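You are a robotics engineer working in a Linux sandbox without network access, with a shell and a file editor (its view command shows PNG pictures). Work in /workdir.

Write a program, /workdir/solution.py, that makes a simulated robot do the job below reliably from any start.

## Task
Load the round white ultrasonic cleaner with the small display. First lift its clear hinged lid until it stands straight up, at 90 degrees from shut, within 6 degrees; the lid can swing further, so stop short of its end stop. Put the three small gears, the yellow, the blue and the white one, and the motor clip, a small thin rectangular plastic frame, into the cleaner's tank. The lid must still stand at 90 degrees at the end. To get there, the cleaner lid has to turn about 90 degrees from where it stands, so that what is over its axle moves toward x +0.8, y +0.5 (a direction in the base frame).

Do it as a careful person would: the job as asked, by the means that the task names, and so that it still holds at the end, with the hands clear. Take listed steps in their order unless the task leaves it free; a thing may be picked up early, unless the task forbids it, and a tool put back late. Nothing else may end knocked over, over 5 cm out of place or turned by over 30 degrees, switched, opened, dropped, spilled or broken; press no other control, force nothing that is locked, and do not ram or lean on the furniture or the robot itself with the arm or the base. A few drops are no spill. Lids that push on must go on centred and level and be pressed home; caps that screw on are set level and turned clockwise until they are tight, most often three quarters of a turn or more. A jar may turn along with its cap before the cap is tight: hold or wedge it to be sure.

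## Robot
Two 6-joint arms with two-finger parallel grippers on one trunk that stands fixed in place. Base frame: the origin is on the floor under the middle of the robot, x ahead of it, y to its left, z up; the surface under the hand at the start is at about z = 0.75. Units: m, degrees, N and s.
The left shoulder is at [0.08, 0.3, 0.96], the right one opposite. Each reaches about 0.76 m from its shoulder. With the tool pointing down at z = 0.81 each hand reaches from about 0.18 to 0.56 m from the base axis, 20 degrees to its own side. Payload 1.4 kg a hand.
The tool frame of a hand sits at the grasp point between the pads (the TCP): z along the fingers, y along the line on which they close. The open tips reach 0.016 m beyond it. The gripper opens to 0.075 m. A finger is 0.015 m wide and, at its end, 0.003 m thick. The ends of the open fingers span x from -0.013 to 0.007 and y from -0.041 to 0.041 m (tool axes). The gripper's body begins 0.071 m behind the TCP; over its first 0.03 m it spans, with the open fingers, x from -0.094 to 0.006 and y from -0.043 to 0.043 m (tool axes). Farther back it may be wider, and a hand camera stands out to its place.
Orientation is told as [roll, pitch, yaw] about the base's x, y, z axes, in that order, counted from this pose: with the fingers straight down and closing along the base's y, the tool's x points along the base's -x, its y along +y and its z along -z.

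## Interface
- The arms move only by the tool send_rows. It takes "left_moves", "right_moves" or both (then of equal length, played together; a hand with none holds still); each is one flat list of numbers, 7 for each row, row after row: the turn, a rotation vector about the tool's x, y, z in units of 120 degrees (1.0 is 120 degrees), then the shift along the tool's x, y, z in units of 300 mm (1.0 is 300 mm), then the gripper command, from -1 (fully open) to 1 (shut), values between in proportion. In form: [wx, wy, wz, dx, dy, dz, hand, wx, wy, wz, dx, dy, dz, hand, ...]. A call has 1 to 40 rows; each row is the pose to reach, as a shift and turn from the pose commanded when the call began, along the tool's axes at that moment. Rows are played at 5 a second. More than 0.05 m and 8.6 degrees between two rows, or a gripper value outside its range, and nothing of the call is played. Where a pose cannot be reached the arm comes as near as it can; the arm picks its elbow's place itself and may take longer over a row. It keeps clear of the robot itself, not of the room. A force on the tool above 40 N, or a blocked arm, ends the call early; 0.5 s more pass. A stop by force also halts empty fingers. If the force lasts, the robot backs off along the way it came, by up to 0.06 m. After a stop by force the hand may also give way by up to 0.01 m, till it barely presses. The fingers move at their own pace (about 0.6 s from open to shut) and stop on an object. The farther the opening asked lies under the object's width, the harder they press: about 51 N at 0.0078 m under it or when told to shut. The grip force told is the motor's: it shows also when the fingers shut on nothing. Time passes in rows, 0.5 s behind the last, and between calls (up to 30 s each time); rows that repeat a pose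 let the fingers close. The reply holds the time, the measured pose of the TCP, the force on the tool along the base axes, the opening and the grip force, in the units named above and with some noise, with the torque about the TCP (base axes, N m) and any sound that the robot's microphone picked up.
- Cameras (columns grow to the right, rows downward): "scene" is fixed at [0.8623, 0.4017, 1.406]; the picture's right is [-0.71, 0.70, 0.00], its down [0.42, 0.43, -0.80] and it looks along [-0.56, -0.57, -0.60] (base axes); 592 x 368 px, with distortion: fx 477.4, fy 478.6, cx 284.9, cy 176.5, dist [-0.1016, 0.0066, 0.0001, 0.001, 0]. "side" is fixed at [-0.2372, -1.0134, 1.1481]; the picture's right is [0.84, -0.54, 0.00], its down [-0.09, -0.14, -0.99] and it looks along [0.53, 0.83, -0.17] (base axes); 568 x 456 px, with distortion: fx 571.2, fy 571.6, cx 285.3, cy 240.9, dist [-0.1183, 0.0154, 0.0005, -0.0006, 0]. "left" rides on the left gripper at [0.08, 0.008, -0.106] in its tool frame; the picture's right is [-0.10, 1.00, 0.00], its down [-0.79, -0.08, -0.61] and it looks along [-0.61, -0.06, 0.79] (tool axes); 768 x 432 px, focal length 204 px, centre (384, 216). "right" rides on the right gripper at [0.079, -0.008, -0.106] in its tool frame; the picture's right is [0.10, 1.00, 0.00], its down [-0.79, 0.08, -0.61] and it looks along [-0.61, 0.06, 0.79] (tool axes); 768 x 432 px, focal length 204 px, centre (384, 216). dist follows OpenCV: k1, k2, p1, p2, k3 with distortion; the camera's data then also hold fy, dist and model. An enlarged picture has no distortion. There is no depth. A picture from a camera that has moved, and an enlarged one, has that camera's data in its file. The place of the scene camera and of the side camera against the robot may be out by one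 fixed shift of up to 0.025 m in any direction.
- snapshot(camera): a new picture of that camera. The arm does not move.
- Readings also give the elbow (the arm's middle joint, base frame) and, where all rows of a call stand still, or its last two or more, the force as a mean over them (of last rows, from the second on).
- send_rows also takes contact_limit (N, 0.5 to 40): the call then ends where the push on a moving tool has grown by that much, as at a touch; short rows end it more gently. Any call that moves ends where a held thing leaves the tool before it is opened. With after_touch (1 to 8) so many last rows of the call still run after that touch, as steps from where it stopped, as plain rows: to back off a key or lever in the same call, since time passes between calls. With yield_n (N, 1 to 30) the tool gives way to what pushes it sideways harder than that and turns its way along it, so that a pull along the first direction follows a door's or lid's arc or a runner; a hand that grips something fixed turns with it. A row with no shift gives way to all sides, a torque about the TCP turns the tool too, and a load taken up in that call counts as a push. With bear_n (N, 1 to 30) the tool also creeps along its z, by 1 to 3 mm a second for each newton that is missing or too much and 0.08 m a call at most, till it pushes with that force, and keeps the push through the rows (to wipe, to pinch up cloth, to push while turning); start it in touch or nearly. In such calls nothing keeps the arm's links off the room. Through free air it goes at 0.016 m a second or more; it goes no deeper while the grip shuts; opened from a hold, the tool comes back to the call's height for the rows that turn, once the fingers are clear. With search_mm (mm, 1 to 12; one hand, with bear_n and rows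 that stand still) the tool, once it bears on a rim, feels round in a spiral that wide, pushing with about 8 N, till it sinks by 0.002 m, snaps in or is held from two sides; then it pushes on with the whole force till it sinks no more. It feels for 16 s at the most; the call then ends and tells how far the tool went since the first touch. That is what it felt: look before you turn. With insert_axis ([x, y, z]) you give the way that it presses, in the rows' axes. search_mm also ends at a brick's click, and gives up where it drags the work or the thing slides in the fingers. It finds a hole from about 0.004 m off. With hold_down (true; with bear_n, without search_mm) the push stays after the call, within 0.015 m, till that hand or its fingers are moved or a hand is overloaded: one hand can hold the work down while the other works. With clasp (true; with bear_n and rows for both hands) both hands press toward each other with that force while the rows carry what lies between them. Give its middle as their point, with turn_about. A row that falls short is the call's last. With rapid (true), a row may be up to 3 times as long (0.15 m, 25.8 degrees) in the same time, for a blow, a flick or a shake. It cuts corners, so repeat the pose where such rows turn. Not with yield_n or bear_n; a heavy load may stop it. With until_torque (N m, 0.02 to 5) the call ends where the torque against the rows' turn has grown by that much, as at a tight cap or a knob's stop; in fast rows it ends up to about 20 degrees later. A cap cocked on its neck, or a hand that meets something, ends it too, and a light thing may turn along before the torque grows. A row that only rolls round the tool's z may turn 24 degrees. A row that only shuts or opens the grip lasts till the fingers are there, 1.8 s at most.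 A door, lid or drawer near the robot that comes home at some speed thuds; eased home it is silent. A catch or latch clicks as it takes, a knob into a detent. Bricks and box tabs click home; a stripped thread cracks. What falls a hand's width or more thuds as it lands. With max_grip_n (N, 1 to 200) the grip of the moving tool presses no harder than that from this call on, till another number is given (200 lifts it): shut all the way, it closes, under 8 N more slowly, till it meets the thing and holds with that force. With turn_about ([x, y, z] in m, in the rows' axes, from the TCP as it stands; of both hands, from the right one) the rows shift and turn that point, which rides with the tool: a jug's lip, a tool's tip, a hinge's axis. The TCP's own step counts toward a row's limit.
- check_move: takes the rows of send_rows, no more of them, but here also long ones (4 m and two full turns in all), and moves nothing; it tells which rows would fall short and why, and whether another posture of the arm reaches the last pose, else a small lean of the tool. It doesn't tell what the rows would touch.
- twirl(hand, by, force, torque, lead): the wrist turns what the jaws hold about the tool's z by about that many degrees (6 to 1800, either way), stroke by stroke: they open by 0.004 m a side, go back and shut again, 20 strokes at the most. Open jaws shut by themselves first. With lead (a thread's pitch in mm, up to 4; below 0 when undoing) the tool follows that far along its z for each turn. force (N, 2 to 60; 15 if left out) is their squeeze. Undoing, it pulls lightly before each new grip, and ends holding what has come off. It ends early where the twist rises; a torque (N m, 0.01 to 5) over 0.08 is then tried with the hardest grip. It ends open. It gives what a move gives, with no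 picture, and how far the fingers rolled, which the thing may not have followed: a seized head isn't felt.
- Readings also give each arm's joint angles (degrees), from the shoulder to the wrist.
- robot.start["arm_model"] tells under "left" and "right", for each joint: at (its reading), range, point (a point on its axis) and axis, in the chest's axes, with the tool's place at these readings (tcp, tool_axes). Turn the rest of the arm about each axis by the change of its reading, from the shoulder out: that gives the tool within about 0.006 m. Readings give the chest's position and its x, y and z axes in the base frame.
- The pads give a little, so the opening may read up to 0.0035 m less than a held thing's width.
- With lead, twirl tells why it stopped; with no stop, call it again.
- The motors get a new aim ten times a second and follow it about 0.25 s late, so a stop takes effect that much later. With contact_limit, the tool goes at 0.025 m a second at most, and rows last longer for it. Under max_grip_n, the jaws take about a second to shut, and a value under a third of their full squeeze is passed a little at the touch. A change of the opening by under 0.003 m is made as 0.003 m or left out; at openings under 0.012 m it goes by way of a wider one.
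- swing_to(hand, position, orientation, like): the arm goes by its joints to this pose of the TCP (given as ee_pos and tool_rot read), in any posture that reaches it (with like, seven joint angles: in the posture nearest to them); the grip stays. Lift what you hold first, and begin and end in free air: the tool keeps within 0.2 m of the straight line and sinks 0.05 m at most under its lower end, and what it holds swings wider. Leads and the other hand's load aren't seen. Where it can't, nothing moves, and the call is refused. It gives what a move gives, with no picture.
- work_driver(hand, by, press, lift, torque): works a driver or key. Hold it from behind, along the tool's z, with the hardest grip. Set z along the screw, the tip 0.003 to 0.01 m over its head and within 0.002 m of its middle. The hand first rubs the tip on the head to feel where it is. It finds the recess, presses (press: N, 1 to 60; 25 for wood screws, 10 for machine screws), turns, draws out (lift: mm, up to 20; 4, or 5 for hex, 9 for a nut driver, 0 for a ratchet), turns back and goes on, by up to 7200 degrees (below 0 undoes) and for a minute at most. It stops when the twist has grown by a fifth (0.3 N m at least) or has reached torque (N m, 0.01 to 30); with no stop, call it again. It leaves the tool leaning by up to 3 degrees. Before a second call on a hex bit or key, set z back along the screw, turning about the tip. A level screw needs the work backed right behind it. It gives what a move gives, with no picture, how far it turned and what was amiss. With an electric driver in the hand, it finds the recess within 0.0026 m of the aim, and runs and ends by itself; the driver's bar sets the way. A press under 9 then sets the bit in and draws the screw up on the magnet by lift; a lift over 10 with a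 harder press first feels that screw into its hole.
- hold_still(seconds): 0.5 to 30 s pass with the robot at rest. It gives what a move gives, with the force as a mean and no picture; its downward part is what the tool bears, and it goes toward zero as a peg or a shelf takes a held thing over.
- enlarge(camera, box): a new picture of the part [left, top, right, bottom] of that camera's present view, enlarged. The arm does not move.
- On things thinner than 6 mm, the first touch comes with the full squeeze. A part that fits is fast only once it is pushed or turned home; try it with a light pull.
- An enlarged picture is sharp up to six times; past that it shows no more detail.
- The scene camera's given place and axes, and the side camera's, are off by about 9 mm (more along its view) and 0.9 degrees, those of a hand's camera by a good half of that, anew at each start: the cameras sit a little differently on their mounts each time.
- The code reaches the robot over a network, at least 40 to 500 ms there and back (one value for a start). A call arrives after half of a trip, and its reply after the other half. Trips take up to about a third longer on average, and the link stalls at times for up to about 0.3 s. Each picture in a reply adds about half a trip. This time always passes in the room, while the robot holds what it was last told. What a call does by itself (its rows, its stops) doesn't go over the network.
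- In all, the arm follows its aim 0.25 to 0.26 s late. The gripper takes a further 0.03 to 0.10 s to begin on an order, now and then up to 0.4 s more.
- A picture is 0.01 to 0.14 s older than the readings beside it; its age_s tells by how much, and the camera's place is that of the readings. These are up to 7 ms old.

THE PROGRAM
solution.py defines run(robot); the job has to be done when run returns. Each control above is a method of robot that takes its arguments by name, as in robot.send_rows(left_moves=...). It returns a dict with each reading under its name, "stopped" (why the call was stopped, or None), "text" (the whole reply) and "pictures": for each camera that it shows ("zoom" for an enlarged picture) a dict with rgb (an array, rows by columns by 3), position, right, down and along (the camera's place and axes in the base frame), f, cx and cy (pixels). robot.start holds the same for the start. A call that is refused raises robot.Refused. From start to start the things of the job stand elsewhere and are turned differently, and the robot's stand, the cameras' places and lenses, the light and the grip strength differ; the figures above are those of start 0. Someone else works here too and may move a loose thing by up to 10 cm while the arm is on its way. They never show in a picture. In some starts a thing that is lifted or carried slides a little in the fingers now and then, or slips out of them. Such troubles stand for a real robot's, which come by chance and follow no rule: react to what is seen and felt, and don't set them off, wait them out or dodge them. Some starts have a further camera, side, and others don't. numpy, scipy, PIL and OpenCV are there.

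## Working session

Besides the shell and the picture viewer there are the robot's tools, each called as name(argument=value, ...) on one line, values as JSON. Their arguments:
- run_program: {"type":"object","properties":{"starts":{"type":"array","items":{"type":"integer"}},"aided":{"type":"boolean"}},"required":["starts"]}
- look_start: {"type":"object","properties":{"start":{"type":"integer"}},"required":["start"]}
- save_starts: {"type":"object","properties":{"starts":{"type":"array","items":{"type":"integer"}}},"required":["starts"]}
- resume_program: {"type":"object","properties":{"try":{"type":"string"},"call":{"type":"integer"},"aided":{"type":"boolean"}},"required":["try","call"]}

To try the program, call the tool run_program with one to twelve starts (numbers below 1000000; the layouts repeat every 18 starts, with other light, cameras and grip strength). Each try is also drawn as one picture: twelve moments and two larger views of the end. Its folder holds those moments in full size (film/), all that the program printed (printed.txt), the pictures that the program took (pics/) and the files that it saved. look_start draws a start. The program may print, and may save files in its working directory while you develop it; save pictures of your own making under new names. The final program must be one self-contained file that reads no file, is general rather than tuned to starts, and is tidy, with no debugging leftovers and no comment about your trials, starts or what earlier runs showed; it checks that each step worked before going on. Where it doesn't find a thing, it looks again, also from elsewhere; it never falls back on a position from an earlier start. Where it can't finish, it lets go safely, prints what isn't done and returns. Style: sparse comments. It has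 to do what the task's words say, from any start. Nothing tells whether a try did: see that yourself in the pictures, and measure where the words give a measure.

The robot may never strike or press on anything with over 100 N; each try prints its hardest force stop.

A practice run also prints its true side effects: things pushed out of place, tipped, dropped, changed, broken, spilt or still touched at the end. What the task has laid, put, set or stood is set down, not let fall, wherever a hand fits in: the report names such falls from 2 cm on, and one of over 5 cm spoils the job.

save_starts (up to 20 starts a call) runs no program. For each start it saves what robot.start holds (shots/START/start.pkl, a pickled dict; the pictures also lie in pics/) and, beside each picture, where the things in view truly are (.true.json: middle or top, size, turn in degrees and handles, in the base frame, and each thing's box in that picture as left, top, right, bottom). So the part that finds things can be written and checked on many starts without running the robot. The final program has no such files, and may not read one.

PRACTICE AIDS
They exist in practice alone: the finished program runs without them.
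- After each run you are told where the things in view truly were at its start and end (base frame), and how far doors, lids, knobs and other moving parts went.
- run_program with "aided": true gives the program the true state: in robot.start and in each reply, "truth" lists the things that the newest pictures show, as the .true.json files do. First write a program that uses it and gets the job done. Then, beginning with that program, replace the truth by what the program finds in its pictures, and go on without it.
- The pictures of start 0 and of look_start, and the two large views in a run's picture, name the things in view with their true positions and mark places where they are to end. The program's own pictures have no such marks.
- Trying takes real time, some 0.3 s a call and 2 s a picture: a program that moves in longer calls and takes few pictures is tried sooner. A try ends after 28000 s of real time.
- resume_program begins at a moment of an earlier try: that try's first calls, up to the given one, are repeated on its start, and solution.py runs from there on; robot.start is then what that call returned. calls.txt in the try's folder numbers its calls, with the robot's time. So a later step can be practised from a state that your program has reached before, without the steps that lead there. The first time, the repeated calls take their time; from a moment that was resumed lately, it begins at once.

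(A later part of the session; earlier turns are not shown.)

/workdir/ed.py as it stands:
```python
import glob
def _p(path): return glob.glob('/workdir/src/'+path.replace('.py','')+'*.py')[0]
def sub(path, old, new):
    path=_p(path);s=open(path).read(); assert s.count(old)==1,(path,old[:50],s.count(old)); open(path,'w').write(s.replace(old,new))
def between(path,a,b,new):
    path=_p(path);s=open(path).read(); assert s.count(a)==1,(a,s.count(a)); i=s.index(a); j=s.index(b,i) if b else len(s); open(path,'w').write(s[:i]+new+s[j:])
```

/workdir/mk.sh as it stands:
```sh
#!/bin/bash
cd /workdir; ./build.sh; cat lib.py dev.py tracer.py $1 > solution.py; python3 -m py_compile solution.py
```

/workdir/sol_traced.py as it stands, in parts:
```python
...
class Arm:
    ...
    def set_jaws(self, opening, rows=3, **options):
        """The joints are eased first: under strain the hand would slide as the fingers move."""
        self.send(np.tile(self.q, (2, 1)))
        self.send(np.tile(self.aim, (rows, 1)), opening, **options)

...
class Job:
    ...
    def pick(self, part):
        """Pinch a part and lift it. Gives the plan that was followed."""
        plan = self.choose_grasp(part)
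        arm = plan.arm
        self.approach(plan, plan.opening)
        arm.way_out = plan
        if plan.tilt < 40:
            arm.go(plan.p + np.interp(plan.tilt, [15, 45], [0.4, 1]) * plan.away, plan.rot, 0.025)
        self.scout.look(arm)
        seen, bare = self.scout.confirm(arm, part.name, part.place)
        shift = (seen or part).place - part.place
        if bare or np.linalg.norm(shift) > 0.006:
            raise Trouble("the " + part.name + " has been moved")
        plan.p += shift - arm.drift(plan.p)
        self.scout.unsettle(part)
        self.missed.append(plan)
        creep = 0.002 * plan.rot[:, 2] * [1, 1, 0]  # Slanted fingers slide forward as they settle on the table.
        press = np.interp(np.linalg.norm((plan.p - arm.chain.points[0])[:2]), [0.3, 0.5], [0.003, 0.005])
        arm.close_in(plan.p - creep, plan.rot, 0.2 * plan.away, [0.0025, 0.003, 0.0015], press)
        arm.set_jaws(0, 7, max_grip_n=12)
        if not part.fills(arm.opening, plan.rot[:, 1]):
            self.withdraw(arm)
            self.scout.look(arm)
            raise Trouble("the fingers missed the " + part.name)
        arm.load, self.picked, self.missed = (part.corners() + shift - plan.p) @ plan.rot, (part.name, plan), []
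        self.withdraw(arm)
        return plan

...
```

View /workdir/v/a.png

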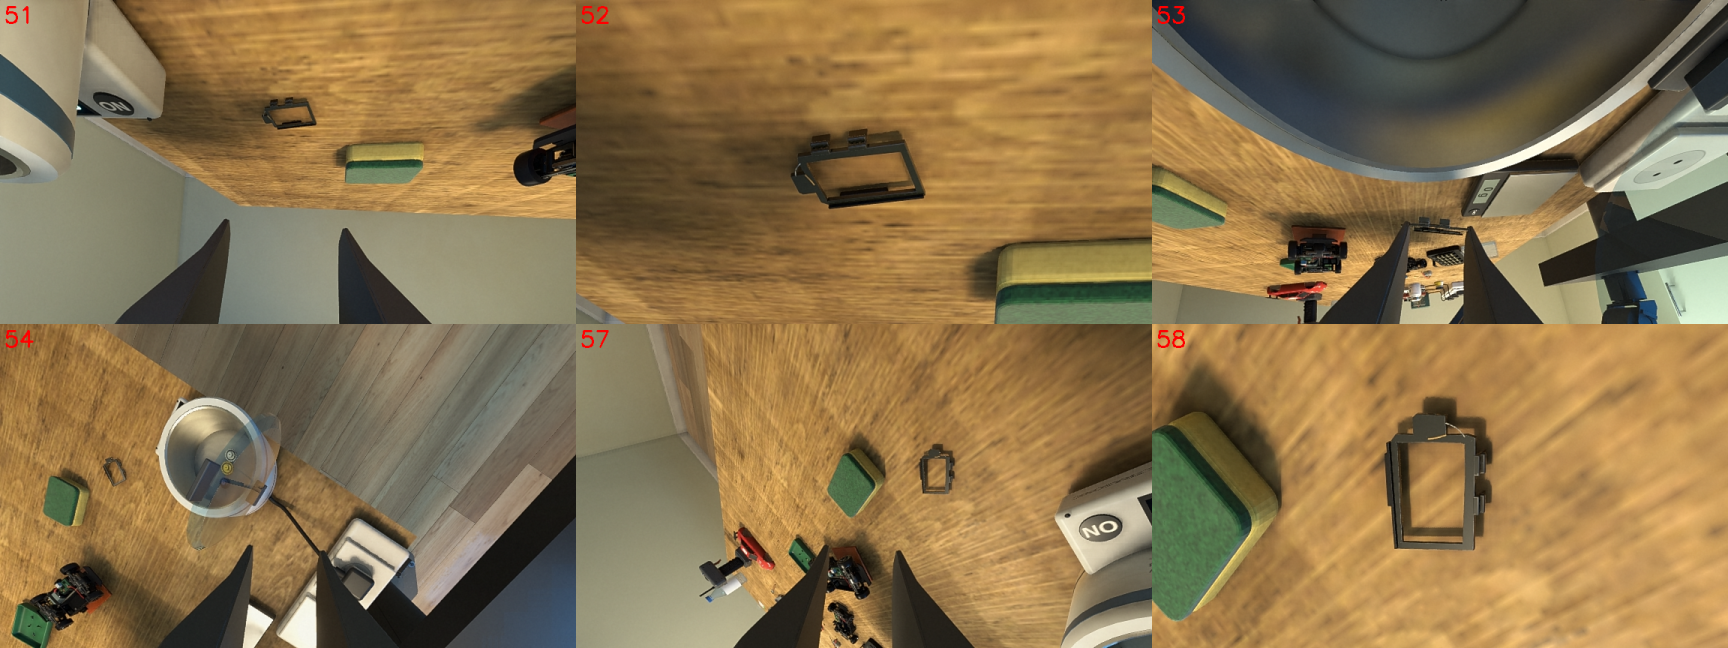

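```bash
cd /workdir && python3 - <<'E'
from ed import *
sub('i_job','''        arm.set_jaws(0, 7, max_grip_n=12)
''','''        for force in (4, 12):  # A firm first touch can shoot a part out of the fingers.
            arm.set_jaws(0, 7, max_grip_n=force)
''')
E
./mk.sh && python3 mock2.py 3 | tail -3
```

```text
mock: set motor clip inside True drop 18
clock 143 cpu 71 pics 44 mb 396 ['KIN right 90.0', 'LID 90.5 true -0.0', 'LID 90.5 true -0.0']
3 lid 90.4
```

run_program(starts=[194,164,165,166,167,168,169,170])

```text
start 194: the program ran to its end; ended at 492 s after 158 calls; force stops 0; side effects: none; picture: runs/030_start194/film.png
truly, at the start (base frame, m): cleaner lid middle [0.512, -0.133, 0.842], turned to -0.0 degrees (shut 0.0, open 105.0); spur gear middle [0.462, -0.04, 0.753], turned 124.0 degrees; ultrasonic cleaner middle [0.53, -0.133, 0.794], turned 87.0 degrees; spur gear middle [0.594, 0.1, 0.753], turned -141.0 degrees; spur gear middle [0.523, 0.002, 0.753], turned -49.0 degrees; motor clip middle [0.662, -0.028, 0.753], turned 10.0 degrees; size one-point-seven hex bit middle [0.42, 0.345, 0.767], turned -157.0 degrees; size two hex bit middle [0.43, 0.349, 0.767], turned -157.0 degrees; size two-point-four hex bit middle [0.439, 0.353, 0.767], turned -157.0 degrees; size six star bit middle [0.408, 0.373, 0.767], turned -157.0 degrees; size two-point-eight hex bit middle [0.449, 0.357, 0.767], turned -157.0 degrees; size eight star bit middle [0.418, 0.377, 0.767], turned -157.0 degrees; size ten star bit middle [0.427, 0.381, 0.767], turned -157.0 degrees; size fifteen star bit middle [0.437, 0.385, 0.767], turned -157.0 degrees; size two flat bit middle [0.396, 0.401, 0.767], turned -157.0 degrees; size two-point-four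 flat bit middle [0.406, 0.405, 0.767], turned -157.0 degrees
truly, at the end (base frame, m): cleaner lid middle [0.439, -0.129, 0.91], turned to 92.0 degrees (shut 0.0, open 105.0); spur gear middle [0.503, -0.131, 0.787], turned 112.0 degrees; ultrasonic cleaner middle [0.53, -0.133, 0.794], turned 87.0 degrees; spur gear middle [0.519, -0.119, 0.787], turned -103.0 degrees; spur gear middle [0.521, -0.144, 0.787], turned 8.0 degrees; motor clip middle [0.509, -0.124, 0.79], turned 9.0 degrees; size one-point-seven hex bit middle [0.42, 0.345, 0.767], turned -157.0 degrees; size two hex bit middle [0.43, 0.349, 0.767], turned -157.0 degrees; size two-point-four hex bit middle [0.439, 0.353, 0.767], turned -157.0 degrees; size six star bit middle [0.408, 0.373, 0.767], turned -157.0 degrees; size two-point-eight hex bit middle [0.449, 0.357, 0.767], turned -157.0 degrees; size eight star bit middle [0.418, 0.377, 0.767], turned -157.0 degrees; size ten star bit middle [0.427, 0.381, 0.767], turned -157.0 degrees; size fifteen star bit middle [0.437, 0.385, 0.767], turned -157.0 degrees; size two flat bit middle [0.396, 0.401, 0.767], turned -157.0 degrees; size two-point-four flat bit middle [0.406, 0.405, 0.767], turned -157.0 degrees
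truly, parts that move: cleaner lid turns from 0 (shut) to 105 (open) degrees: -0 at the start, -0 to 92 on the way, 92 at the end; cleaner start button slides from 0 (shut) to 2 (open) mm: -0 at the start, -0 to -0 on the way, -0 at the end; running chassis front right wheel turns from 0 (shut) to 360 (open) degrees: 0 at the start, 0 to 0 on the way, 0 at the end; running chassis left steering knuckle turns from -20 (shut) to 20 (open) degrees: -0 at the start, -0 to -0 on the way, -0 at the end; running chassis front left wheel turns from 0 (shut) to 360 (open) degrees: 0 at the start, 0 to 0 on the way, 0 at the end; car power switch slides from 0 (shut) to 8 (open) mm: 0 at the start, 0 to 0 on the way, 0 at the end; scale tare button slides from 0 (shut) to 2 (open) mm: -0 at the start, -0 to -0 on the way, -0 at the end
clock 492 cpu 157 pics 51 mb 470 ['KIN right 90.2', 'LID 89.5 true None', 'fingers missed motor clip pick<load<fetc', 'LID 91.5 true None']

start 164: the program ran to its end; ended at 390 s after 151 calls; force stops 0; side effects: none; picture: runs/030_start164/film.png
truly, at the start (base frame, m): cleaner lid middle [0.482, 0.053, 0.842], turned to -0.0 degrees (shut 0.0, open 105.0); spur gear middle [0.549, -0.083, 0.753], turned 107.0 degrees; ultrasonic cleaner middle [0.465, 0.054, 0.794], turned -93.0 degrees; spur gear middle [0.551, -0.254, 0.753], turned -43.0 degrees; spur gear middle [0.45, -0.127, 0.753], turned -55.0 degrees; motor clip middle [0.292, -0.169, 0.753], turned 18.0 degrees; running chassis front left wheel middle [0.48, -0.292, 0.79], turned to 0.0 degrees (shut 0.0, open 360.0); sponge middle [0.371, -0.279, 0.762]; car power switch middle [0.502, -0.314, 0.8], slid to 0.0 (shut 0.0, open 0.008); running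 chassis middle [0.527, -0.321, 0.791], turned 25.0 degrees; running chassis front right wheel middle [0.534, -0.267, 0.79], turned to 0.0 degrees (shut 0.0, open 360.0); running chassis pinion gear middle [0.53, -0.355, 0.79], turned to 0.0 degrees (shut 0.0, open 360.0); running chassis rear left wheel middle [0.52, -0.377, 0.79], turned to 0.0 degrees (shut 0.0, open 360.0); running chassis drive gear middle [0.537, -0.342, 0.791], turned to 0.0 degrees (shut 0.0, open 360.0); pit stand middle [0.527, -0.322, 0.765], turned 25.0 degrees; running chassis rear right wheel middle [0.574, -0.352, 0.79], turned to 0.0 degrees (shut 0.0, open 360.0)
truly, at the end (base frame, m): cleaner lid middle [0.555, 0.049, 0.91], turned to 92.5 degrees (shut 0.0, open 105.0); spur gear middle [0.5, 0.045, 0.787], turned 147.0 degrees; ultrasonic cleaner middle [0.464, 0.054, 0.794], turned -93.0 degrees; spur gear middle [0.495, 0.067, 0.787], turned -14.0 degrees; spur gear middle [0.512, 0.058, 0.787], turned 2.0 degrees; motor clip middle [0.501, 0.054, 0.79], turned -7.0 degrees; running chassis front left wheel middle [0.48, -0.292, 0.79], turned to 0.0 degrees (shut 0.0, open 360.0); sponge middle [0.371, -0.279, 0.762]; car power switch middle [0.502, -0.314, 0.8], slid to 0.0 (shut 0.0, open 0.008); running chassis middle [0.527, -0.321, 0.791], turned 25.0 degrees; running chassis front right wheel middle [0.534, -0.267, 0.79], turned to 0.0 degrees (shut 0.0, open 360.0); running chassis pinion gear middle [0.53, -0.355, 0.79], turned to 0.0 degrees (shut 0.0, open 360.0); running chassis rear left wheel middle [0.52, -0.377, 0.79], turned to 0.0 degrees (shut 0.0, open 360.0); running chassis drive gear middle [0.537, -0.342, 0.791], turned to 0.0 degrees (shut 0.0, open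 360.0); pit stand middle [0.527, -0.322, 0.765], turned 25.0 degrees; running chassis rear right wheel middle [0.574, -0.352, 0.79], turned to 0.0 degrees (shut 0.0, open 360.0)
truly, parts that move: cleaner lid turns from 0 (shut) to 105 (open) degrees: -0 at the start, -0 to 92.5 on the way, 92.5 at the end; running chassis front left wheel turns from 0 (shut) to 360 (open) degrees: 0 at the start, 0 to 0 on the way, 0 at the end; car power switch slides from 0 (shut) to 8 (open) mm: 0 at the start, 0 to 0 on the way, 0 at the end; running chassis front right wheel turns from 0 (shut) to 360 (open) degrees: 0 at the start, 0 to 0 on the way, 0 at the end; running chassis pinion gear turns from 0 (shut) to 360 (open) degrees: 0 at the start, 0 to 0 on the way, 0 at the end; running chassis rear left wheel turns from 0 (shut) to 360 (open) degrees: 0 at the start, 0 to 0 on the way, 0 at the end; running chassis drive gear turns from 0 (shut) to 360 (open) degrees: 0 at the start, 0 to 0 on the way, 0 at the end; running chassis rear right wheel turns from 0 (shut) to 360 (open) degrees: 0 at the start, 0 to 0 on the way, 0 at the end
clock 390 cpu 159 pics 52 mb 480 ['KIN right 91.5', 'LID 91.0 true None', 'motor clip has been moved pick<load<fetc', 'LID 91.5 true None']

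start 165: the program ran to its end; ended at 416 s after 161 calls; force stops 0; side effects: none; picture: runs/030_start165/film.png
truly, at the start (base frame, m): cleaner lid middle [0.434, 0.023, 0.842], turned to -0.0 degrees (shut 0.0, open 105.0); spur gear middle [0.518, -0.144, 0.753], turned 162.0 degrees; ultrasonic cleaner middle [0.419, 0.013, 0.794], turned -57.0 degrees; spur gear middle [0.387, -0.168, 0.753], turned 176.0 degrees; spur gear middle [0.588, -0.27, 0.753], turned -27.0 degrees; motor clip middle [0.24, -0.205, 0.753], turned -30.0 degrees; running chassis front left wheel middle [0.445, -0.327, 0.79], turned to 0.0 degrees (shut 0.0, open 360.0); car power switch middle [0.467, -0.35, 0.8], slid to 0.0 (shut 0.0, open 0.008); sponge middle [0.336, -0.315, 0.762]; running chassis front right wheel middle [0.499, -0.302, 0.79], turned to 0.0 degrees (shut 0.0, open 360.0); running chassis middle [0.491, -0.357, 0.791], turned 25.0 degrees; running chassis drive gear middle [0.502, -0.377, 0.791], turned to 0.0 degrees (shut 0.0, open 360.0); pit stand middle [0.491, -0.357, 0.765], turned 25.0 degrees; running chassis rear left wheel middle [0.484, -0.412, 0.79], turned to 0.0 degrees (shut 0.0, open 360.0); running chassis rear right wheel middle [0.538, -0.387, 0.79], turned to 0.0 degrees (shut 0.0, open 360.0); ultrasonic cleaner plug middle [0.548, 0.124, 0.793], turned -45.0 degrees
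truly, at the end (base frame, m): cleaner lid middle [0.493, 0.06, 0.91], turned to 89.8 degrees (shut 0.0, open 105.0); spur gear middle [0.457, 0.03, 0.787], turned -47.0 degrees; ultrasonic cleaner middle [0.419, 0.013, 0.794], turned -58.0 degrees; spur gear middle [0.446, 0.045, 0.787], turned 108.0 degrees; spur gear middle [0.451, 0.016, 0.789], turned -95.0 degrees; motor clip middle [0.443, 0.039, 0.789], turned 24.0 degrees; running chassis front left wheel middle [0.445, -0.327, 0.79], turned to 0.0 degrees (shut 0.0, open 360.0); car power switch middle [0.467, -0.35, 0.8], slid to 0.0 (shut 0.0, open 0.008); sponge middle [0.336, -0.315, 0.762]; running chassis front right wheel middle [0.499, -0.302, 0.79], turned to 0.0 degrees (shut 0.0, open 360.0); running chassis middle [0.491, -0.357, 0.791], turned 25.0 degrees; running chassis drive gear middle [0.502, -0.377, 0.791], turned to 0.0 degrees (shut 0.0, open 360.0); running chassis pinion gear middle [0.495, -0.39, 0.79], turned to 0.0 degrees (shut 0.0, open 360.0); pit stand middle [0.491, -0.357, 0.765], turned 25.0 degrees; running chassis rear left wheel middle [0.484, -0.412, 0.79], turned to 0.0 degrees (shut 0.0, open 360.0); running chassis rear right wheel middle [0.538, -0.387, 0.79], turned to 0.0 degrees (shut 0.0, open 360.0)
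truly, parts that move: cleaner lid turns from 0 (shut) to 105 (open) degrees: -0 at the start, -0 to 90.1 on the way, 89.8 at the end; running chassis front left wheel turns from 0 (shut) to 360 (open) degrees: 0 at the start, 0 to 0 on the way, 0 at the end; car power switch slides from 0 (shut) to 8 (open) mm: 0 at the start, 0 to 0 on the way, 0 at the end; running chassis front right wheel turns from 0 (shut) to 360 (open) degrees: 0 at the start, 0 to 0 on the way, 0 at the end; running chassis drive gear turns from 0 (shut) to 360 (open) degrees: 0 at the start, 0 to 0 on the way, 0 at the end; running chassis rear left wheel turns from 0 (shut) to 360 (open) degrees: 0 at the start, 0 to 0 on the way, 0 at the end; running chassis rear right wheel turns from 0 (shut) to 360 (open) degrees: 0 at the start, 0 to 0 on the way, 0 at the end; cleaner start button slides from 0 (shut) to 2 (open) mm: -0 at the start, -0 to -0 on the way, -0 at the end
clock 416 cpu 140 pics 50 mb 465 ['KIN right 90.1', 'LID 89.0 true None', 'fingers missed white gear pick<load<fetc', 'LID 90.0 true None']

start 166: the program ran to its end; ended at 362 s after 139 calls; force stops 0; side effects: motor clip was dropped, not set down; motor clip was let fall 7 cm into its place; picture: runs/030_start166/film.png
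truly, at the start (base frame, m): cleaner lid middle [0.492, 0.071, 0.842], turned to -0.0 degrees (shut 0.0, open 105.0); spur gear middle [0.485, -0.127, 0.753], turned 156.0 degrees; ultrasonic cleaner middle [0.481, 0.057, 0.794], turned -36.0 degrees; spur gear middle [0.529, -0.199, 0.753], turned -131.0 degrees; spur gear middle [0.642, -0.182, 0.753], turned -117.0 degrees; motor clip middle [0.378, -0.057, 0.753], turned 107.0 degrees; sponge middle [0.407, -0.244, 0.762]; running chassis front left wheel middle [0.515, -0.256, 0.79], turned to 0.0 degrees (shut 0.0, open 360.0); running chassis rear left wheel middle [0.555, -0.342, 0.79], turned to 0.0 degrees (shut 0.0, open 360.0); running chassis middle [0.562, -0.286, 0.791], turned 25.0 degrees; running chassis pinion gear middle [0.565, -0.319, 0.79], turned to 0.0 degrees (shut 0.0, open 360.0); running chassis drive gear middle [0.573, -0.306, 0.791], turned to 0.0 degrees (shut 0.0, open 360.0); pit stand middle [0.562, -0.286, 0.765], turned 25.0 degrees; running chassis front right wheel middle [0.569, -0.231, 0.79], turned to 0.0 degrees (shut 0.0, open 360.0); running chassis rear right wheel middle [0.609, -0.316, 0.79], turned to 0.0 degrees (shut 0.0, open 360.0); ultrasonic cleaner cord middle [0.564, 0.158, 0.775]
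truly, at the end (base frame, m): cleaner lid middle [0.534, 0.129, 0.91], turned to 91.2 degrees (shut 0.0, open 105.0); spur gear middle [0.518, 0.089, 0.787], turned 110.0 degrees; ultrasonic cleaner middle [0.481, 0.057, 0.794], turned -36.0 degrees; spur gear middle [0.497, 0.094, 0.787], turned 121.0 degrees; spur gear middle [0.505, 0.074, 0.787], turned -69.0 degrees; motor clip middle [0.513, 0.066, 0.788], turned -142.0 degrees; sponge middle [0.407, -0.244, 0.762]; running chassis front left wheel middle [0.515, -0.256, 0.79], turned to 0.0 degrees (shut 0.0, open 360.0); running chassis rear left wheel middle [0.555, -0.342, 0.79], turned to 0.0 degrees (shut 0.0, open 360.0); running chassis middle [0.562, -0.286, 0.791], turned 25.0 degrees; running chassis pinion gear middle [0.565, -0.319, 0.79], turned to 0.0 degrees (shut 0.0, open 360.0); running chassis drive gear middle [0.573, -0.306, 0.791], turned to 0.0 degrees (shut 0.0, open 360.0); pit stand middle [0.562, -0.286, 0.765], turned 25.0 degrees; running chassis front right wheel middle [0.569, -0.231, 0.79], turned to 0.0 degrees (shut 0.0, open 360.0); running chassis rear right wheel middle [0.609, -0.316, 0.79], turned to 0.0 degrees (shut 0.0, open 360.0); ultrasonic cleaner cord middle [0.564, 0.157, 0.775]
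truly, parts that move: cleaner lid turns from 0 (shut) to 105 (open) degrees: -0 at the start, -0 to 91.2 on the way, 91.2 at the end; running chassis front left wheel turns from 0 (shut) to 360 (open) degrees: 0 at the start, 0 to 0 on the way, 0 at the end; running chassis rear left wheel turns from 0 (shut) to 360 (open) degrees: 0 at the start, 0 to 0 on the way, 0 at the end; running chassis pinion gear turns from 0 (shut) to 360 (open) degrees: 0 at the start, 0 to 0 on the way, 0 at the end; running chassis drive gear turns from 0 (shut) to 360 (open) degrees: 0 at the start, 0 to 0 on the way, 0 at the end; running chassis front right wheel turns from 0 (shut) to 360 (open) degrees: 0 at the start, 0 to 0 on the way, 0 at the end; running chassis rear right wheel turns from 0 (shut) to 360 (open) degrees: 0 at the start, 0 to 0 on the way, 0 at the end; car power switch slides from 0 (shut) to 8 (open) mm: 0 at the start, 0 to 0 on the way, 0 at the end
Not done: setting the motor clip down (it slipped from the fingers into the tank)
clock 362 cpu 141 pics 47 mb 458 ['KIN right 90.5', 'LID 89.5 true None', ' row 8 (right hand): held thing left too', 'LID 90.0 true None', 'LID 91.0 true None']

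start 167: the program ran to its end; ended at 422 s after 151 calls; force stops 0; side effects: none; picture: runs/030_start167/film.png
truly, at the start (base frame, m): cleaner lid middle [0.493, 0.081, 0.842], turned to -0.0 degrees (shut 0.0, open 105.0); spur gear middle [0.543, -0.13, 0.753], turned -110.0 degrees; ultrasonic cleaner middle [0.501, 0.066, 0.794], turned 25.0 degrees; spur gear middle [0.482, -0.253, 0.753], turned -67.0 degrees; spur gear middle [0.546, -0.197, 0.753], turned 158.0 degrees; motor clip middle [0.349, -0.147, 0.753], turned -179.0 degrees; running chassis front left wheel middle [0.48, -0.292, 0.79], turned to 0.0 degrees (shut 0.0, open 360.0); sponge middle [0.371, -0.279, 0.762]; car power switch middle [0.502, -0.314, 0.8], slid to 0.0 (shut 0.0, open 0.008); running chassis middle [0.527, -0.321, 0.791], turned 25.0 degrees; running chassis front right wheel middle [0.534, -0.267, 0.79], turned to 0.0 degrees (shut 0.0, open 360.0); running chassis pinion gear middle [0.53, -0.355, 0.79], turned to 0.0 degrees (shut 0.0, open 360.0); running chassis rear left wheel middle [0.52, -0.377, 0.79], turned to 0.0 degrees (shut 0.0, open 360.0); running chassis drive gear middle [0.537, -0.342, 0.791], turned to 0.0 degrees (shut 0.0, open 360.0); pit stand middle [0.527, -0.322, 0.765], turned 25.0 degrees; running chassis rear right wheel middle [0.574, -0.352, 0.79], turned to 0.0 degrees (shut 0.0, open 360.0)
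truly, at the end (base frame, m): cleaner lid middle [0.463, 0.147, 0.91], turned to 91.7 degrees (shut 0.0, open 105.0); spur gear middle [0.504, 0.091, 0.787], turned -102.0 degrees; ultrasonic cleaner middle [0.501, 0.066, 0.794], turned 25.0 degrees; spur gear middle [0.522, 0.091, 0.787], turned -166.0 degrees; spur gear middle [0.494, 0.114, 0.787], turned -173.0 degrees; motor clip middle [0.514, 0.093, 0.787], turned 110.0 degrees; running chassis front left wheel middle [0.48, -0.292, 0.79], turned to 0.0 degrees (shut 0.0, open 360.0); sponge middle [0.371, -0.279, 0.762]; car power switch middle [0.502, -0.314, 0.8], slid to 0.0 (shut 0.0, open 0.008); running chassis middle [0.527, -0.321, 0.791], turned 25.0 degrees; running chassis front right wheel middle [0.534, -0.267, 0.79], turned to 0.0 degrees (shut 0.0, open 360.0); running chassis rear left wheel middle [0.52, -0.377, 0.79], turned to 0.0 degrees (shut 0.0, open 360.0); running chassis drive gear middle [0.537, -0.342, 0.791], turned to 0.0 degrees (shut 0.0, open 360.0); pit stand middle [0.527, -0.322, 0.765], turned 25.0 degrees; running chassis rear right wheel middle [0.574, -0.352, 0.79], turned to 0.0 degrees (shut 0.0, open 360.0); ultrasonic cleaner cord middle [0.511, 0.146, 0.782]
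truly, parts that move: cleaner lid turns from 0 (shut) to 105 (open) degrees: -0 at the start, -0 to 91.7 on the way, 91.7 at the end; running chassis front left wheel turns from 0 (shut) to 360 (open) degrees: 0 at the start, 0 to 0 on the way, 0 at the end; car power switch slides from 0 (shut) to 8 (open) mm: 0 at the start, 0 to 0 on the way, 0 at the end; running chassis front right wheel turns from 0 (shut) to 360 (open) degrees: 0 at the start, 0 to 0 on the way, 0 at the end; running chassis pinion gear turns from 0 (shut) to 360 (open) degrees: 0 at the start, 0 to 0 on the way, 0 at the end; running chassis rear left wheel turns from 0 (shut) to 360 (open) degrees: 0 at the start, 0 to 0 on the way, 0 at the end; running chassis drive gear turns from 0 (shut) to 360 (open) degrees: 0 at the start, 0 to 0 on the way, 0 at the end; running chassis rear right wheel turns from 0 (shut) to 360 (open) degrees: 0 at the start, 0 to 0 on the way, 0 at the end
clock 422 cpu 155 pics 53 mb 475 ['KIN left 90.6', 'LID 91.0 true None', 'LID 90.5 true None']

start 168: the program ran to its end; ended at 396 s after 143 calls; force stops 0; side effects: none; picture: runs/030_start168/film.png
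truly, at the start (base frame, m): cleaner lid middle [0.474, 0.031, 0.842], turned to -0.0 degrees (shut 0.0, open 105.0); spur gear middle [0.542, -0.12, 0.753], turned 37.0 degrees; ultrasonic cleaner middle [0.457, 0.033, 0.794], turned -97.0 degrees; spur gear middle [0.563, -0.257, 0.753], turned 64.0 degrees; spur gear middle [0.487, -0.196, 0.753], turned 14.0 degrees; motor clip middle [0.361, -0.141, 0.753], turned 12.0 degrees; running chassis front left wheel middle [0.48, -0.292, 0.79], turned to 0.0 degrees (shut 0.0, open 360.0); sponge middle [0.371, -0.279, 0.762]; running chassis middle [0.527, -0.321, 0.791], turned 25.0 degrees; running chassis front right wheel middle [0.534, -0.267, 0.79], turned to 0.0 degrees (shut 0.0, open 360.0); running chassis pinion gear middle [0.53, -0.355, 0.79], turned to 0.0 degrees (shut 0.0, open 360.0); running chassis rear left wheel middle [0.52, -0.377, 0.79], turned to 0.0 degrees (shut 0.0, open 360.0); running chassis drive gear middle [0.537, -0.342, 0.791], turned to 0.0 degrees (shut 0.0, open 360.0); pit stand middle [0.527, -0.322, 0.765], turned 25.0 degrees; running chassis rear right wheel middle [0.574, -0.352, 0.79], turned to 0.0 degrees (shut 0.0, open 360.0); ultrasonic cleaner plug middle [0.583, 0.159, 0.793], turned -45.0 degrees
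truly, at the end (base frame, m): cleaner lid middle [0.544, 0.023, 0.91], turned to 90.0 degrees (shut 0.0, open 105.0); spur gear middle [0.489, 0.025, 0.787], turned 106.0 degrees; ultrasonic cleaner middle [0.457, 0.033, 0.794], turned -97.0 degrees; spur gear middle [0.486, 0.044, 0.787], turned 105.0 degrees; spur gear middle [0.485, 0.01, 0.789], turned 77.0 degrees; motor clip middle [0.486, 0.018, 0.787], turned -8.0 degrees; sponge middle [0.371, -0.279, 0.762]; running chassis front left wheel middle [0.48, -0.292, 0.79], turned to 0.0 degrees (shut 0.0, open 360.0); car power switch middle [0.502, -0.314, 0.8], slid to 0.0 (shut 0.0, open 0.008); running chassis middle [0.527, -0.321, 0.791], turned 25.0 degrees; running chassis front right wheel middle [0.534, -0.267, 0.79], turned to 0.0 degrees (shut 0.0, open 360.0); running chassis rear left wheel middle [0.52, -0.377, 0.79], turned to 0.0 degrees (shut 0.0, open 360.0); running chassis drive gear middle [0.537, -0.342, 0.791], turned to 0.0 degrees (shut 0.0, open 360.0); pit stand middle [0.527, -0.322, 0.765], turned 25.0 degrees; running chassis rear right wheel middle [0.574, -0.352, 0.79], turned to 0.0 degrees (shut 0.0, open 360.0); ultrasonic cleaner plug middle [0.583, 0.159, 0.793], turned -45.0 degrees
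truly, parts that move: cleaner lid turns from 0 (shut) to 105 (open) degrees: -0 at the start, -0 to 90 on the way, 90 at the end; running chassis front left wheel turns from 0 (shut) to 360 (open) degrees: 0 at the start, 0 to 0 on the way, 0 at the end; running chassis front right wheel turns from 0 (shut) to 360 (open) degrees: 0 at the start, 0 to 0 on the way, 0 at the end; running chassis pinion gear turns from 0 (shut) to 360 (open) degrees: 0 at the start, 0 to 0 on the way, 0 at the end; running chassis rear left wheel turns from 0 (shut) to 360 (open) degrees: 0 at the start, 0 to 0 on the way, 0 at the end; running chassis drive gear turns from 0 (shut) to 360 (open) degrees: 0 at the start, 0 to 0 on the way, 0 at the end; running chassis rear right wheel turns from 0 (shut) to 360 (open) degrees: 0 at the start, 0 to 0 on the way, 0 at the end; car power switch slides from 0 (shut) to 8 (open) mm: 0 at the start, 0 to 0 on the way, 0 at the end
clock 396 cpu 136 pics 44 mb 469 ['KIN right 90.4', 'LID 89.5 true None', 'LID 89.0 true None']

start 169: the program ran to its end; ended at 608 s after 249 calls; force stops 0; side effects: none; picture: runs/030_start169/film.png
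truly, at the start (base frame, m): cleaner lid middle [0.488, 0.081, 0.842], turned to -0.0 degrees (shut 0.0, open 105.0); spur gear middle [0.511, -0.167, 0.753], turned -25.0 degrees; ultrasonic cleaner middle [0.475, 0.069, 0.794], turned -49.0 degrees; spur gear middle [0.577, -0.098, 0.753], turned 75.0 degrees; spur gear middle [0.68, -0.189, 0.753], turned -82.0 degrees; motor clip middle [0.3, -0.2, 0.753], turned 129.0 degrees; sponge middle [0.407, -0.244, 0.762]; running chassis front left wheel middle [0.515, -0.256, 0.79], turned to 0.0 degrees (shut 0.0, open 360.0); car power switch middle [0.538, -0.279, 0.8], slid to 0.0 (shut 0.0, open 0.008); running chassis middle [0.562, -0.286, 0.791], turned 25.0 degrees; running chassis rear left wheel middle [0.555, -0.342, 0.79], turned to 0.0 degrees (shut 0.0, open 360.0); running chassis drive gear middle [0.573, -0.306, 0.791], turned to 0.0 degrees (shut 0.0, open 360.0); pit stand middle [0.562, -0.286, 0.765], turned 25.0 degrees; running chassis front right wheel middle [0.569, -0.231, 0.79], turned to 0.0 degrees (shut 0.0, open 360.0); running chassis rear right wheel middle [0.609, -0.316, 0.79], turned to 0.0 degrees (shut 0.0, open 360.0); ultrasonic cleaner cord middle [0.57, 0.155, 0.775]
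truly, at the end (base frame, m): cleaner lid middle [0.541, 0.128, 0.91], turned to 91.0 degrees (shut 0.0, open 105.0); spur gear middle [0.501, 0.089, 0.788], turned 50.0 degrees; ultrasonic cleaner middle [0.475, 0.069, 0.794], turned -49.0 degrees; spur gear middle [0.496, 0.11, 0.787], turned -2.0 degrees; spur gear middle [0.481, 0.1, 0.787], turned 24.0 degrees; motor clip middle [0.505, 0.1, 0.789], turned -160.0 degrees; sponge middle [0.407, -0.244, 0.762]; running chassis front left wheel middle [0.515, -0.256, 0.79], turned to 0.0 degrees (shut 0.0, open 360.0); car power switch middle [0.538, -0.279, 0.8], slid to 0.0 (shut 0.0, open 0.008); running chassis middle [0.562, -0.286, 0.791], turned 25.0 degrees; running chassis rear left wheel middle [0.555, -0.342, 0.79], turned to 0.0 degrees (shut 0.0, open 360.0); running chassis drive gear middle [0.573, -0.306, 0.791], turned to 0.0 degrees (shut 0.0, open 360.0); pit stand middle [0.562, -0.286, 0.765], turned 25.0 degrees; running chassis front right wheel middle [0.569, -0.231, 0.79], turned to 0.0 degrees (shut 0.0, open 360.0); running chassis rear right wheel middle [0.609, -0.316, 0.79], turned to 0.0 degrees (shut 0.0, open 360.0); ultrasonic cleaner cord middle [0.57, 0.155, 0.775]
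truly, parts that move: cleaner lid turns from 0 (shut) to 105 (open) degrees: -0 at the start, -0 to 91.1 on the way, 91 at the end; running chassis front left wheel turns from 0 (shut) to 360 (open) degrees: 0 at the start, 0 to 0 on the way, 0 at the end; car power switch slides from 0 (shut) to 8 (open) mm: 0 at the start, 0 to 0 on the way, 0 at the end; running chassis rear left wheel turns from 0 (shut) to 360 (open) degrees: 0 at the start, 0 to 0 on the way, 0 at the end; running chassis drive gear turns from 0 (shut) to 360 (open) degrees: 0 at the start, 0 to 0 on the way, 0 at the end; running chassis front right wheel turns from 0 (shut) to 360 (open) degrees: 0 at the start, 0 to 0 on the way, 0 at the end; running chassis rear right wheel turns from 0 (shut) to 360 (open) degrees: 0 at the start, 0 to 0 on the way, 0 at the end; running chassis pinion gear turns from 0 (shut) to 360 (open) degrees: 0 at the start, 0 to 0 on the way, 0 at the end
clock 608 cpu 236 pics 81 mb 571 ['KIN right 90.8', 'LID 89.5 true None', ' row 8 (right hand): held thing left too', ' row 17 (right hand): held thing left to', ' row 11 (right hand): held thing left to', ' row 8 (right hand): held thing left too', ' row 13 (right hand): held thing left to', 'LID 90.0 true None']

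start 170: the program ran to its end; ended at 367 s after 139 calls; force stops 0; side effects: none; picture: runs/030_start170/film.png
truly, at the start (base frame, m): cleaner lid middle [0.451, 0.02, 0.842], turned to -0.0 degrees (shut 0.0, open 105.0); spur gear middle [0.424, -0.185, 0.753], turned 42.0 degrees; ultrasonic cleaner middle [0.443, 0.004, 0.794], turned -30.0 degrees; spur gear middle [0.471, -0.24, 0.753], turned -34.0 degrees; spur gear middle [0.566, -0.301, 0.753], turned 165.0 degrees; motor clip middle [0.389, -0.231, 0.753], turned -91.0 degrees; running chassis front left wheel middle [0.445, -0.327, 0.79], turned to 0.0 degrees (shut 0.0, open 360.0); car power switch middle [0.467, -0.35, 0.8], slid to 0.0 (shut 0.0, open 0.008); sponge middle [0.336, -0.315, 0.762]; running chassis front right wheel middle [0.499, -0.302, 0.79], turned to 0.0 degrees (shut 0.0, open 360.0); running chassis middle [0.491, -0.357, 0.791], turned 25.0 degrees; running chassis drive gear middle [0.502, -0.377, 0.791], turned to 0.0 degrees (shut 0.0, open 360.0); pit stand middle [0.491, -0.357, 0.765], turned 25.0 degrees; running chassis rear left wheel middle [0.484, -0.412, 0.79], turned to 0.0 degrees (shut 0.0, open 360.0); running chassis rear right wheel middle [0.538, -0.387, 0.79], turned to 0.0 degrees (shut 0.0, open 360.0); ultrasonic cleaner plug middle [0.548, 0.124, 0.793], turned -45.0 degrees
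truly, at the end (base frame, m): cleaner lid middle [0.487, 0.082, 0.91], turned to 91.6 degrees (shut 0.0, open 105.0); spur gear middle [0.469, 0.029, 0.787], turned 10.0 degrees; ultrasonic cleaner middle [0.443, 0.004, 0.794], turned -30.0 degrees; spur gear middle [0.441, 0.04, 0.787], turned 93.0 degrees; spur gear middle [0.46, 0.05, 0.787], turned 146.0 degrees; motor clip middle [0.463, 0.037, 0.789], turned -121.0 degrees; running chassis front left wheel middle [0.445, -0.327, 0.79], turned to 0.0 degrees (shut 0.0, open 360.0); sponge middle [0.336, -0.315, 0.762]; running chassis front right wheel middle [0.499, -0.302, 0.79], turned to 0.0 degrees (shut 0.0, open 360.0); running chassis middle [0.491, -0.357, 0.791], turned 25.0 degrees; running chassis drive gear middle [0.502, -0.377, 0.791], turned to 0.0 degrees (shut 0.0, open 360.0); running chassis pinion gear middle [0.495, -0.39, 0.79], turned to 0.0 degrees (shut 0.0, open 360.0); pit stand middle [0.491, -0.357, 0.765], turned 25.0 degrees; running chassis rear left wheel middle [0.484, -0.412, 0.79], turned to 0.0 degrees (shut 0.0, open 360.0); running chassis rear right wheel middle [0.538, -0.387, 0.79], turned to 0.0 degrees (shut 0.0, open 360.0); ultrasonic cleaner plug middle [0.548, 0.124, 0.793], turned -45.0 degrees
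truly, parts that move: cleaner lid turns from 0 (shut) to 105 (open) degrees: -0 at the start, -0 to 91.6 on the way, 91.6 at the end; running chassis front left wheel turns from 0 (shut) to 360 (open) degrees: 0 at the start, 0 to 0 on the way, 0 at the end; car power switch slides from 0 (shut) to 8 (open) mm: 0 at the start, 0 to 0 on the way, 0 at the end; running chassis front right wheel turns from 0 (shut) to 360 (open) degrees: 0 at the start, 0 to 0 on the way, 0 at the end; running chassis drive gear turns from 0 (shut) to 360 (open) degrees: 0 at the start, 0 to 0 on the way, 0 at the end; running chassis rear left wheel turns from 0 (shut) to 360 (open) degrees: 0 at the start, 0 to 0 on the way, 0 at the end; running chassis rear right wheel turns from 0 (shut) to 360 (open) degrees: 0 at the start, 0 to 0 on the way, 0 at the end; cleaner start button slides from 0 (shut) to 2 (open) mm: -0 at the start, -0 to -0 on the way, -0 at the end
clock 367 cpu 132 pics 45 mb 449 ['KIN right 90.7', 'LID 90.5 true None', 'LID 90.5 true None']
```

```bash
cd /workdir; ls runs/030_start166; grep -l "take_out" runs/*/trace.txt; cat an17.py; for r in 030_start166 030_start165 030_start194; do echo == $r; grep -n "TROUBLE" -B9 -A4 runs/$r/trace.txt | cut -c1-170; done
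```

```text
calls.txt
film
film.png
log.pkl
pics
printed.txt
solution.py
trace.txt
runs/019_start76/trace.txt
runs/019_start78/trace.txt
runs/019_start82/trace.txt
runs/019_start83/trace.txt
runs/019_start86/trace.txt
runs/019_start87/trace.txt
import sys,glob,pickle,re,numpy as np
from lib import *
np.set_printoptions(precision=0,suppress=True)
st=pickle.load(open('shots/0/start.pkl','rb'))
ch={s:Chain(st['arm_model'][s],np.array(st['chest position']),np.array(st['chest axes'])) for s in('left','right')}
for d in sorted(glob.glob('runs/01[3-9]_*')+glob.glob('runs/02*')):
    try: L=pickle.load(open(d+'/log.pkl','rb'));T=open(d+'/trace.txt').read().split('\n')
    except Exception as e: continue
    c=L['cleaner'][0]
    for i,l in enumerate(T):
        if 'STOP' in l and 'held thing' in l:
            grip=[x for x in T[:i] if 'jaws 0.0 ->' in x][-1].strip()
            m=[m for m in L.get('moves',[]) if m[9]>=i+1]
            where=''
            if m:
                m=m[0];p=ch[m[0]].frames(m[5])[0];where='%s of %d rows, r %.0f z %.0f'%(m[1],len(m[4]),np.linalg.norm((p-c[:3])[:2])*1000,(p[2]-.75)*1000)
            nxt=[x for x in T[i:i+8] if 'tank#' in x]
            print(d[5:],re.search(r'row \d+',l).group(0),grip,where,'|',nxt[0][-22:] if nxt else '')
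== 030_start166
85-   jaws 0.0 -> 31.8 7.3 N
86-   jaws 0.0 -> 31.8 7.1 N
87-   go withdraw<pick<load miss [-1.5  2.1  1.4] F [0.6, -1.6, -2.6] w31.8 t312
88-  plan_placing right gap 6 open 37 y-29 t23 l18
89-  way [ -50.4 -102.2   62.3  -26.9  -42.    62.3  -18.4  -28.7   44.3    0.     0.    15. ]
90-   via 1
91-   shift cleaner_shif [-0.1  0.1  0.1]
92-   drift [-0.1  0.2  0.5] links 7
93-  STOP stopped in row 8 (right hand): the held thing left the tool; the commanded pose is now the [7.1, 6.2, 0.1]
94:TROUBLE  row 8 (right hand): held thing left tool; commanded pose is now measu play<play<send
95-   jaws 0.0 -> 0.0 39.5 N
96-   jaws 36.8 -> 37.0 0.0 N
97-   go withdraw<recover<attempt miss [-0.5  1.1 -1.5] F [-6.2, -5.5, -1.6] w37.0 t334
98-   via 1
== 030_start165
61-  locate#32 white gear 0.99 [ 585.4 -270.7] off [ 0.  -0.2] links 7 el 52 z750
62-   drift [ 0.1 -0.8  0. ] links 7
63-   go close_in<pick<load miss [ 3.9 -0.3 -6.6] F [1.3, -1.3, 4.7] w33.5 t252
64-   go close_in<pick<load miss [ 1.6 -0.8  2.1] F [-1.7, 0.5, -1.9] w33.5 t254
65-   go close_in<pick<load miss [ 1.  -0.7 -6.5] F [-5.9, 0.0, 3.7] w33.5 t256
66-   jaws 0.0 -> 5.0 8.0 N
67-   jaws 0.0 -> 5.0 8.2 N
68-   jaws 33.0 -> 33.1 0.1 N
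69-   go withdraw<pick<load miss [ 0.1 -0.6  2.6] F [2.0, 0.2, -1.4] w33.1 t270
70:TROUBLE fingers missed white gear pick<load<fetch
71-  locate#35 white gear 1.03 [ 585.6 -269.7] off [0.2 0. ] links 7 el 62 z750
72-  plan_grasp right gap 15 open 33 y45 t15 l0
73-   go pick<load<fetch miss [ 1.4  2.1 -0.2] F [-2.2, -0.8, 1.0] w33.1 t286
74-  locate#37 white gear 0.87 [ 585.9 -269.7] off [0.2 0. ] links 7 el 52 z750
== 030_start194
91-  locate#40 motor clip 1.58 [648.7 -20. ] off [ 1.  -0.5] links 7 el 33 z750
92-   drift [-0.9  3.7 -0. ] links 7
93-   go close_in<pick<load miss [-1.5 -4.9 -7.3] F [-9.2, -4.3, 2.3] w66.0 t370
94-   go close_in<pick<load miss [3.7 3.9 7.4] F [8.8, 5.1, -1.1] w66.0 t372
95-   go close_in<pick<load miss [-1.6 -5.2 -6.9] F [-15.2, -8.1, 3.7] w66.0 t374
96-   jaws 0.0 -> 0.2 0.0 N
97-   jaws 0.0 -> 0.2 0.0 N
98-   jaws 65.6 -> 65.5 0.1 N
99-   go withdraw<pick<load miss [1.  1.1 6.3] F [7.1, 4.7, -1.3] w65.5 t391
100:TROUBLE fingers missed motor clip pick<load<fetch
101-  locate#43 motor clip 1.94 [606.3  44.4] off [-0.5 -0.5] links 7 el 61 z750
102-  plan_grasp right gap 17 open 65 y20 t40 l0
103-   go pick<load<fetch miss [ 1.8  1.2 -0. ] F [-6.0, -4.5, 0.4] w65.5 t413
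104-  locate#45 motor clip 1.70 [606.8  44.4] off [0.5 0. ] links 7 el 39 z750
```

```bash
cd /workdir && for r in runs/030_*; do echo -n "$r: "; grep "jaws 0.0" $r/trace.txt | awk '{printf "%s/%s ", $4,$5}'; echo; done; for r in runs/025_*; do echo -n "$r: "; grep "jaws 0.0" $r/trace.txt | awk '{printf "%s/%s ", $4,$5}'; echo; done; sed -i "s/glob.glob('runs\/02\*')/glob.glob('runs\/0[23]*')/" an17.py; python3 an17.py | tail -32
```

```text
runs/030_start164: 25.7/7.0 16.9/4.8 16.6/10.2 14.6/5.8 14.3/10.9 15.6/8.3 15.6/8.1 31.7/6.8 31.7/7.3 
runs/030_start165: 25.9/5.4 16.6/4.5 16.6/13.6 14.8/6.5 14.4/13.5 5.0/8.0 5.0/8.2 15.8/6.0 15.5/9.3 32.0/6.7 31.7/14.3 
runs/030_start166: 25.8/4.6 16.8/6.2 16.4/13.2 14.4/5.9 14.4/9.3 15.6/6.9 15.4/14.4 31.8/7.3 31.8/7.1 0.0/39.5 
runs/030_start167: 25.7/6.1 16.6/6.7 16.3/15.3 14.6/6.0 14.4/14.2 15.6/7.0 15.4/10.0 31.9/7.2 31.7/15.0 
runs/030_start168: 25.8/4.5 17.1/5.0 16.7/9.7 14.4/5.1 14.4/10.4 16.0/3.0 15.6/10.0 31.9/2.7 31.5/10.2 
runs/030_start169: 25.8/4.9 16.8/5.3 16.8/10.2 0.0/0.0 17.1/4.9 16.8/9.8 0.0/27.9 16.2/7.7 16.2/7.0 0.0/26.7 16.8/3.9 16.5/10.7 14.6/6.2 14.3/9.8 0.0/42.7 14.8/3.7 14.3/8.9 16.0/3.6 15.7/9.5 31.9/7.0 31.6/10.4 0.0/0.0 31.9/6.4 31.6/10.1 
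runs/030_start170: 26.0/4.4 16.9/5.9 16.5/13.7 14.7/6.5 14.5/10.0 15.6/5.6 15.4/14.2 31.7/6.9 31.7/7.5 
runs/030_start194: 26.0/5.1 16.8/5.9 16.8/9.8 14.5/6.1 14.5/9.5 16.1/2.7 15.4/13.2 0.2/0.0 0.2/0.0 30.8/5.6 30.6/9.0 
runs/025_start158: 25.8/4.3 16.7/13.9 0.3/0.1 14.3/12.4 15.6/13.6 0.0/2.8 
runs/025_start160: 25.9/4.8 16.5/14.0 14.3/15.3 15.4/14.2 31.6/16.6 
runs/025_start161: 25.7/4.2 16.8/9.0 14.5/13.9 15.5/12.5 31.7/16.4 
runs/025_start162: 25.9/5.5 16.3/14.0 14.4/13.5 0.6/0.1 14.4/13.7 15.4/10.5 31.4/14.6 
runs/025_start163: 25.7/5.8 16.5/14.3 14.3/15.4 15.4/13.8 31.2/14.8 0.0/18.0 33.9/8.8 
runs/025_start176: 25.9/4.2 16.6/12.3 0.0/7.1 16.6/13.0 14.4/13.2 15.4/12.6 33.6/12.9 33.6/12.9 0.0/23.4 31.4/11.4 40.6/14.0 0.0/39.5 40.0/11.8 
runs/025_start205: 25.8/4.5 16.5/14.8 14.4/14.9 15.7/9.1 0.0/10.4 15.4/14.6 31.7/11.2 
runs/025_start206: 25.9/4.7 16.4/13.8 14.3/14.0 0.0/0.0 15.4/14.2 31.5/15.0 
019_start76 row 12 jaws 0.0 -> 16.7 12.8 N send<follow<travel of 12 rows, r 21 z 141 | 0.3] new [-38.2   4.3]
019_start76 row 11 jaws 0.0 -> 14.6 8.7 N send<follow<travel of 16 rows, r 79 z 145 | 1 113.2] new [4.7 7.5]
019_start78 row 4 jaws 0.0 -> 5.1 12.5 N send<follow<go of 7 rows, r 10 z 95 | 
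019_start83 row 10 jaws 0.0 -> 16.6 14.9 N send<follow<travel of 11 rows, r 19 z 138 |    2.6 110.7] new None
020_start105 row 1 jaws 0.0 -> 13.3 14.2 N send<set_jaws<pick of 7 rows, r 99 z 19 |  -35.2 113. ] new None
020_start91 row 2 jaws 0.0 -> 25.8 4.1 N send<set_jaws<pick of 7 rows, r 269 z 8 | 
020_start91 row 13 jaws 0.0 -> 14.4 13.3 N send<follow<follow of 13 rows, r 110 z 107 |  -94.2  82.7] new None
020_start91 row 3 jaws 0.0 -> 30.4 11.7 N send<follow<follow of 9 rows, r 141 z 31 | 
020_start97 row 7 jaws 0.0 -> 16.6 14.7 N send<follow<follow of 13 rows, r 129 z 130 | 
021_start109 row 10 jaws 0.0 -> 16.6 14.6 N send<follow<follow of 12 rows, r 10 z 71 | 
021_start109 row 5 jaws 0.0 -> 14.4 14.1 N send<follow<follow of 12 rows, r 202 z 112 | 
021_start109 row 10 jaws 0.0 -> 15.4 12.9 N send<follow<follow of 27 rows, r 236 z 125 | 
021_start123 row 8 jaws 0.0 -> 14.2 15.1 N send<follow<follow of 12 rows, r 154 z 121 | 
022_start128 row 6 jaws 0.0 -> 14.0 15.6 N send<follow<follow of 13 rows, r 48 z 116 | 
022_start132 row 5 jaws 0.0 -> 31.6 7.9 N send<follow<follow of 8 rows, r 126 z 115 | 
022_start132 row 8 jaws 0.0 -> 31.6 15.6 N send<follow<follow of 8 rows, r 163 z 111 | 
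022_start134 row 9 jaws 0.0 -> 15.5 13.9 N send<follow<follow of 13 rows, r 15 z 83 | 
022_start139 row 26 jaws 0.0 -> 16.5 13.3 N send<follow<follow of 26 rows, r 98 z 117 |  -90.3  83.7] new None
025_start162 row 6 jaws 0.0 -> 14.4 13.5 N send<follow<follow of 12 rows, r 164 z 129 | 
025_start163 row 18 jaws 0.0 -> 31.2 14.8 N send<follow<follow of 24 rows, r 152 z 116 | 
025_start176 row 7 jaws 0.0 -> 16.6 12.3 N send<follow<follow of 8 rows, r 97 z 103 |   90.6  71.1] new None
025_start176 row 6 jaws 0.0 -> 33.6 12.9 N send<follow<follow of 8 rows, r 186 z 66 | 
025_start176 row 13 jaws 0.0 -> 40.6 14.0 N send<follow<follow of 15 rows, r 110 z 137 | 
025_start205 row 2 jaws 0.0 -> 14.4 14.9 N send<set_jaws<withdraw of 2 rows, r 24 z 65 | 
025_start205 row 4 jaws 0.0 -> 15.7 9.1 N send<follow<follow of 11 rows, r 228 z 123 | 
025_start206 row 10 jaws 0.0 -> 14.3 14.0 N send<follow<follow of 12 rows, r 12 z 68 | 
030_start166 row 8 jaws 0.0 -> 31.8 7.1 N send<follow<follow of 13 rows, r 23 z 106 | 
030_start169 row 8 jaws 0.0 -> 16.8 10.2 N send<follow<follow of 8 rows, r 243 z 109 | 
030_start169 row 17 jaws 0.0 -> 16.8 9.8 N send<follow<follow of 18 rows, r 98 z 124 |  -90.   89.1] new None
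030_start169 row 11 jaws 0.0 -> 16.2 7.0 N send<follow<follow of 14 rows, r 99 z 121 |  -89.8  85.7] new None
030_start169 row 8 jaws 0.0 -> 14.3 9.8 N send<follow<follow of 13 rows, r 125 z 153 | 
030_start169 row 13 jaws 0.0 -> 31.6 10.4 N send<follow<follow of 17 rows, r 116 z 130 | 
```

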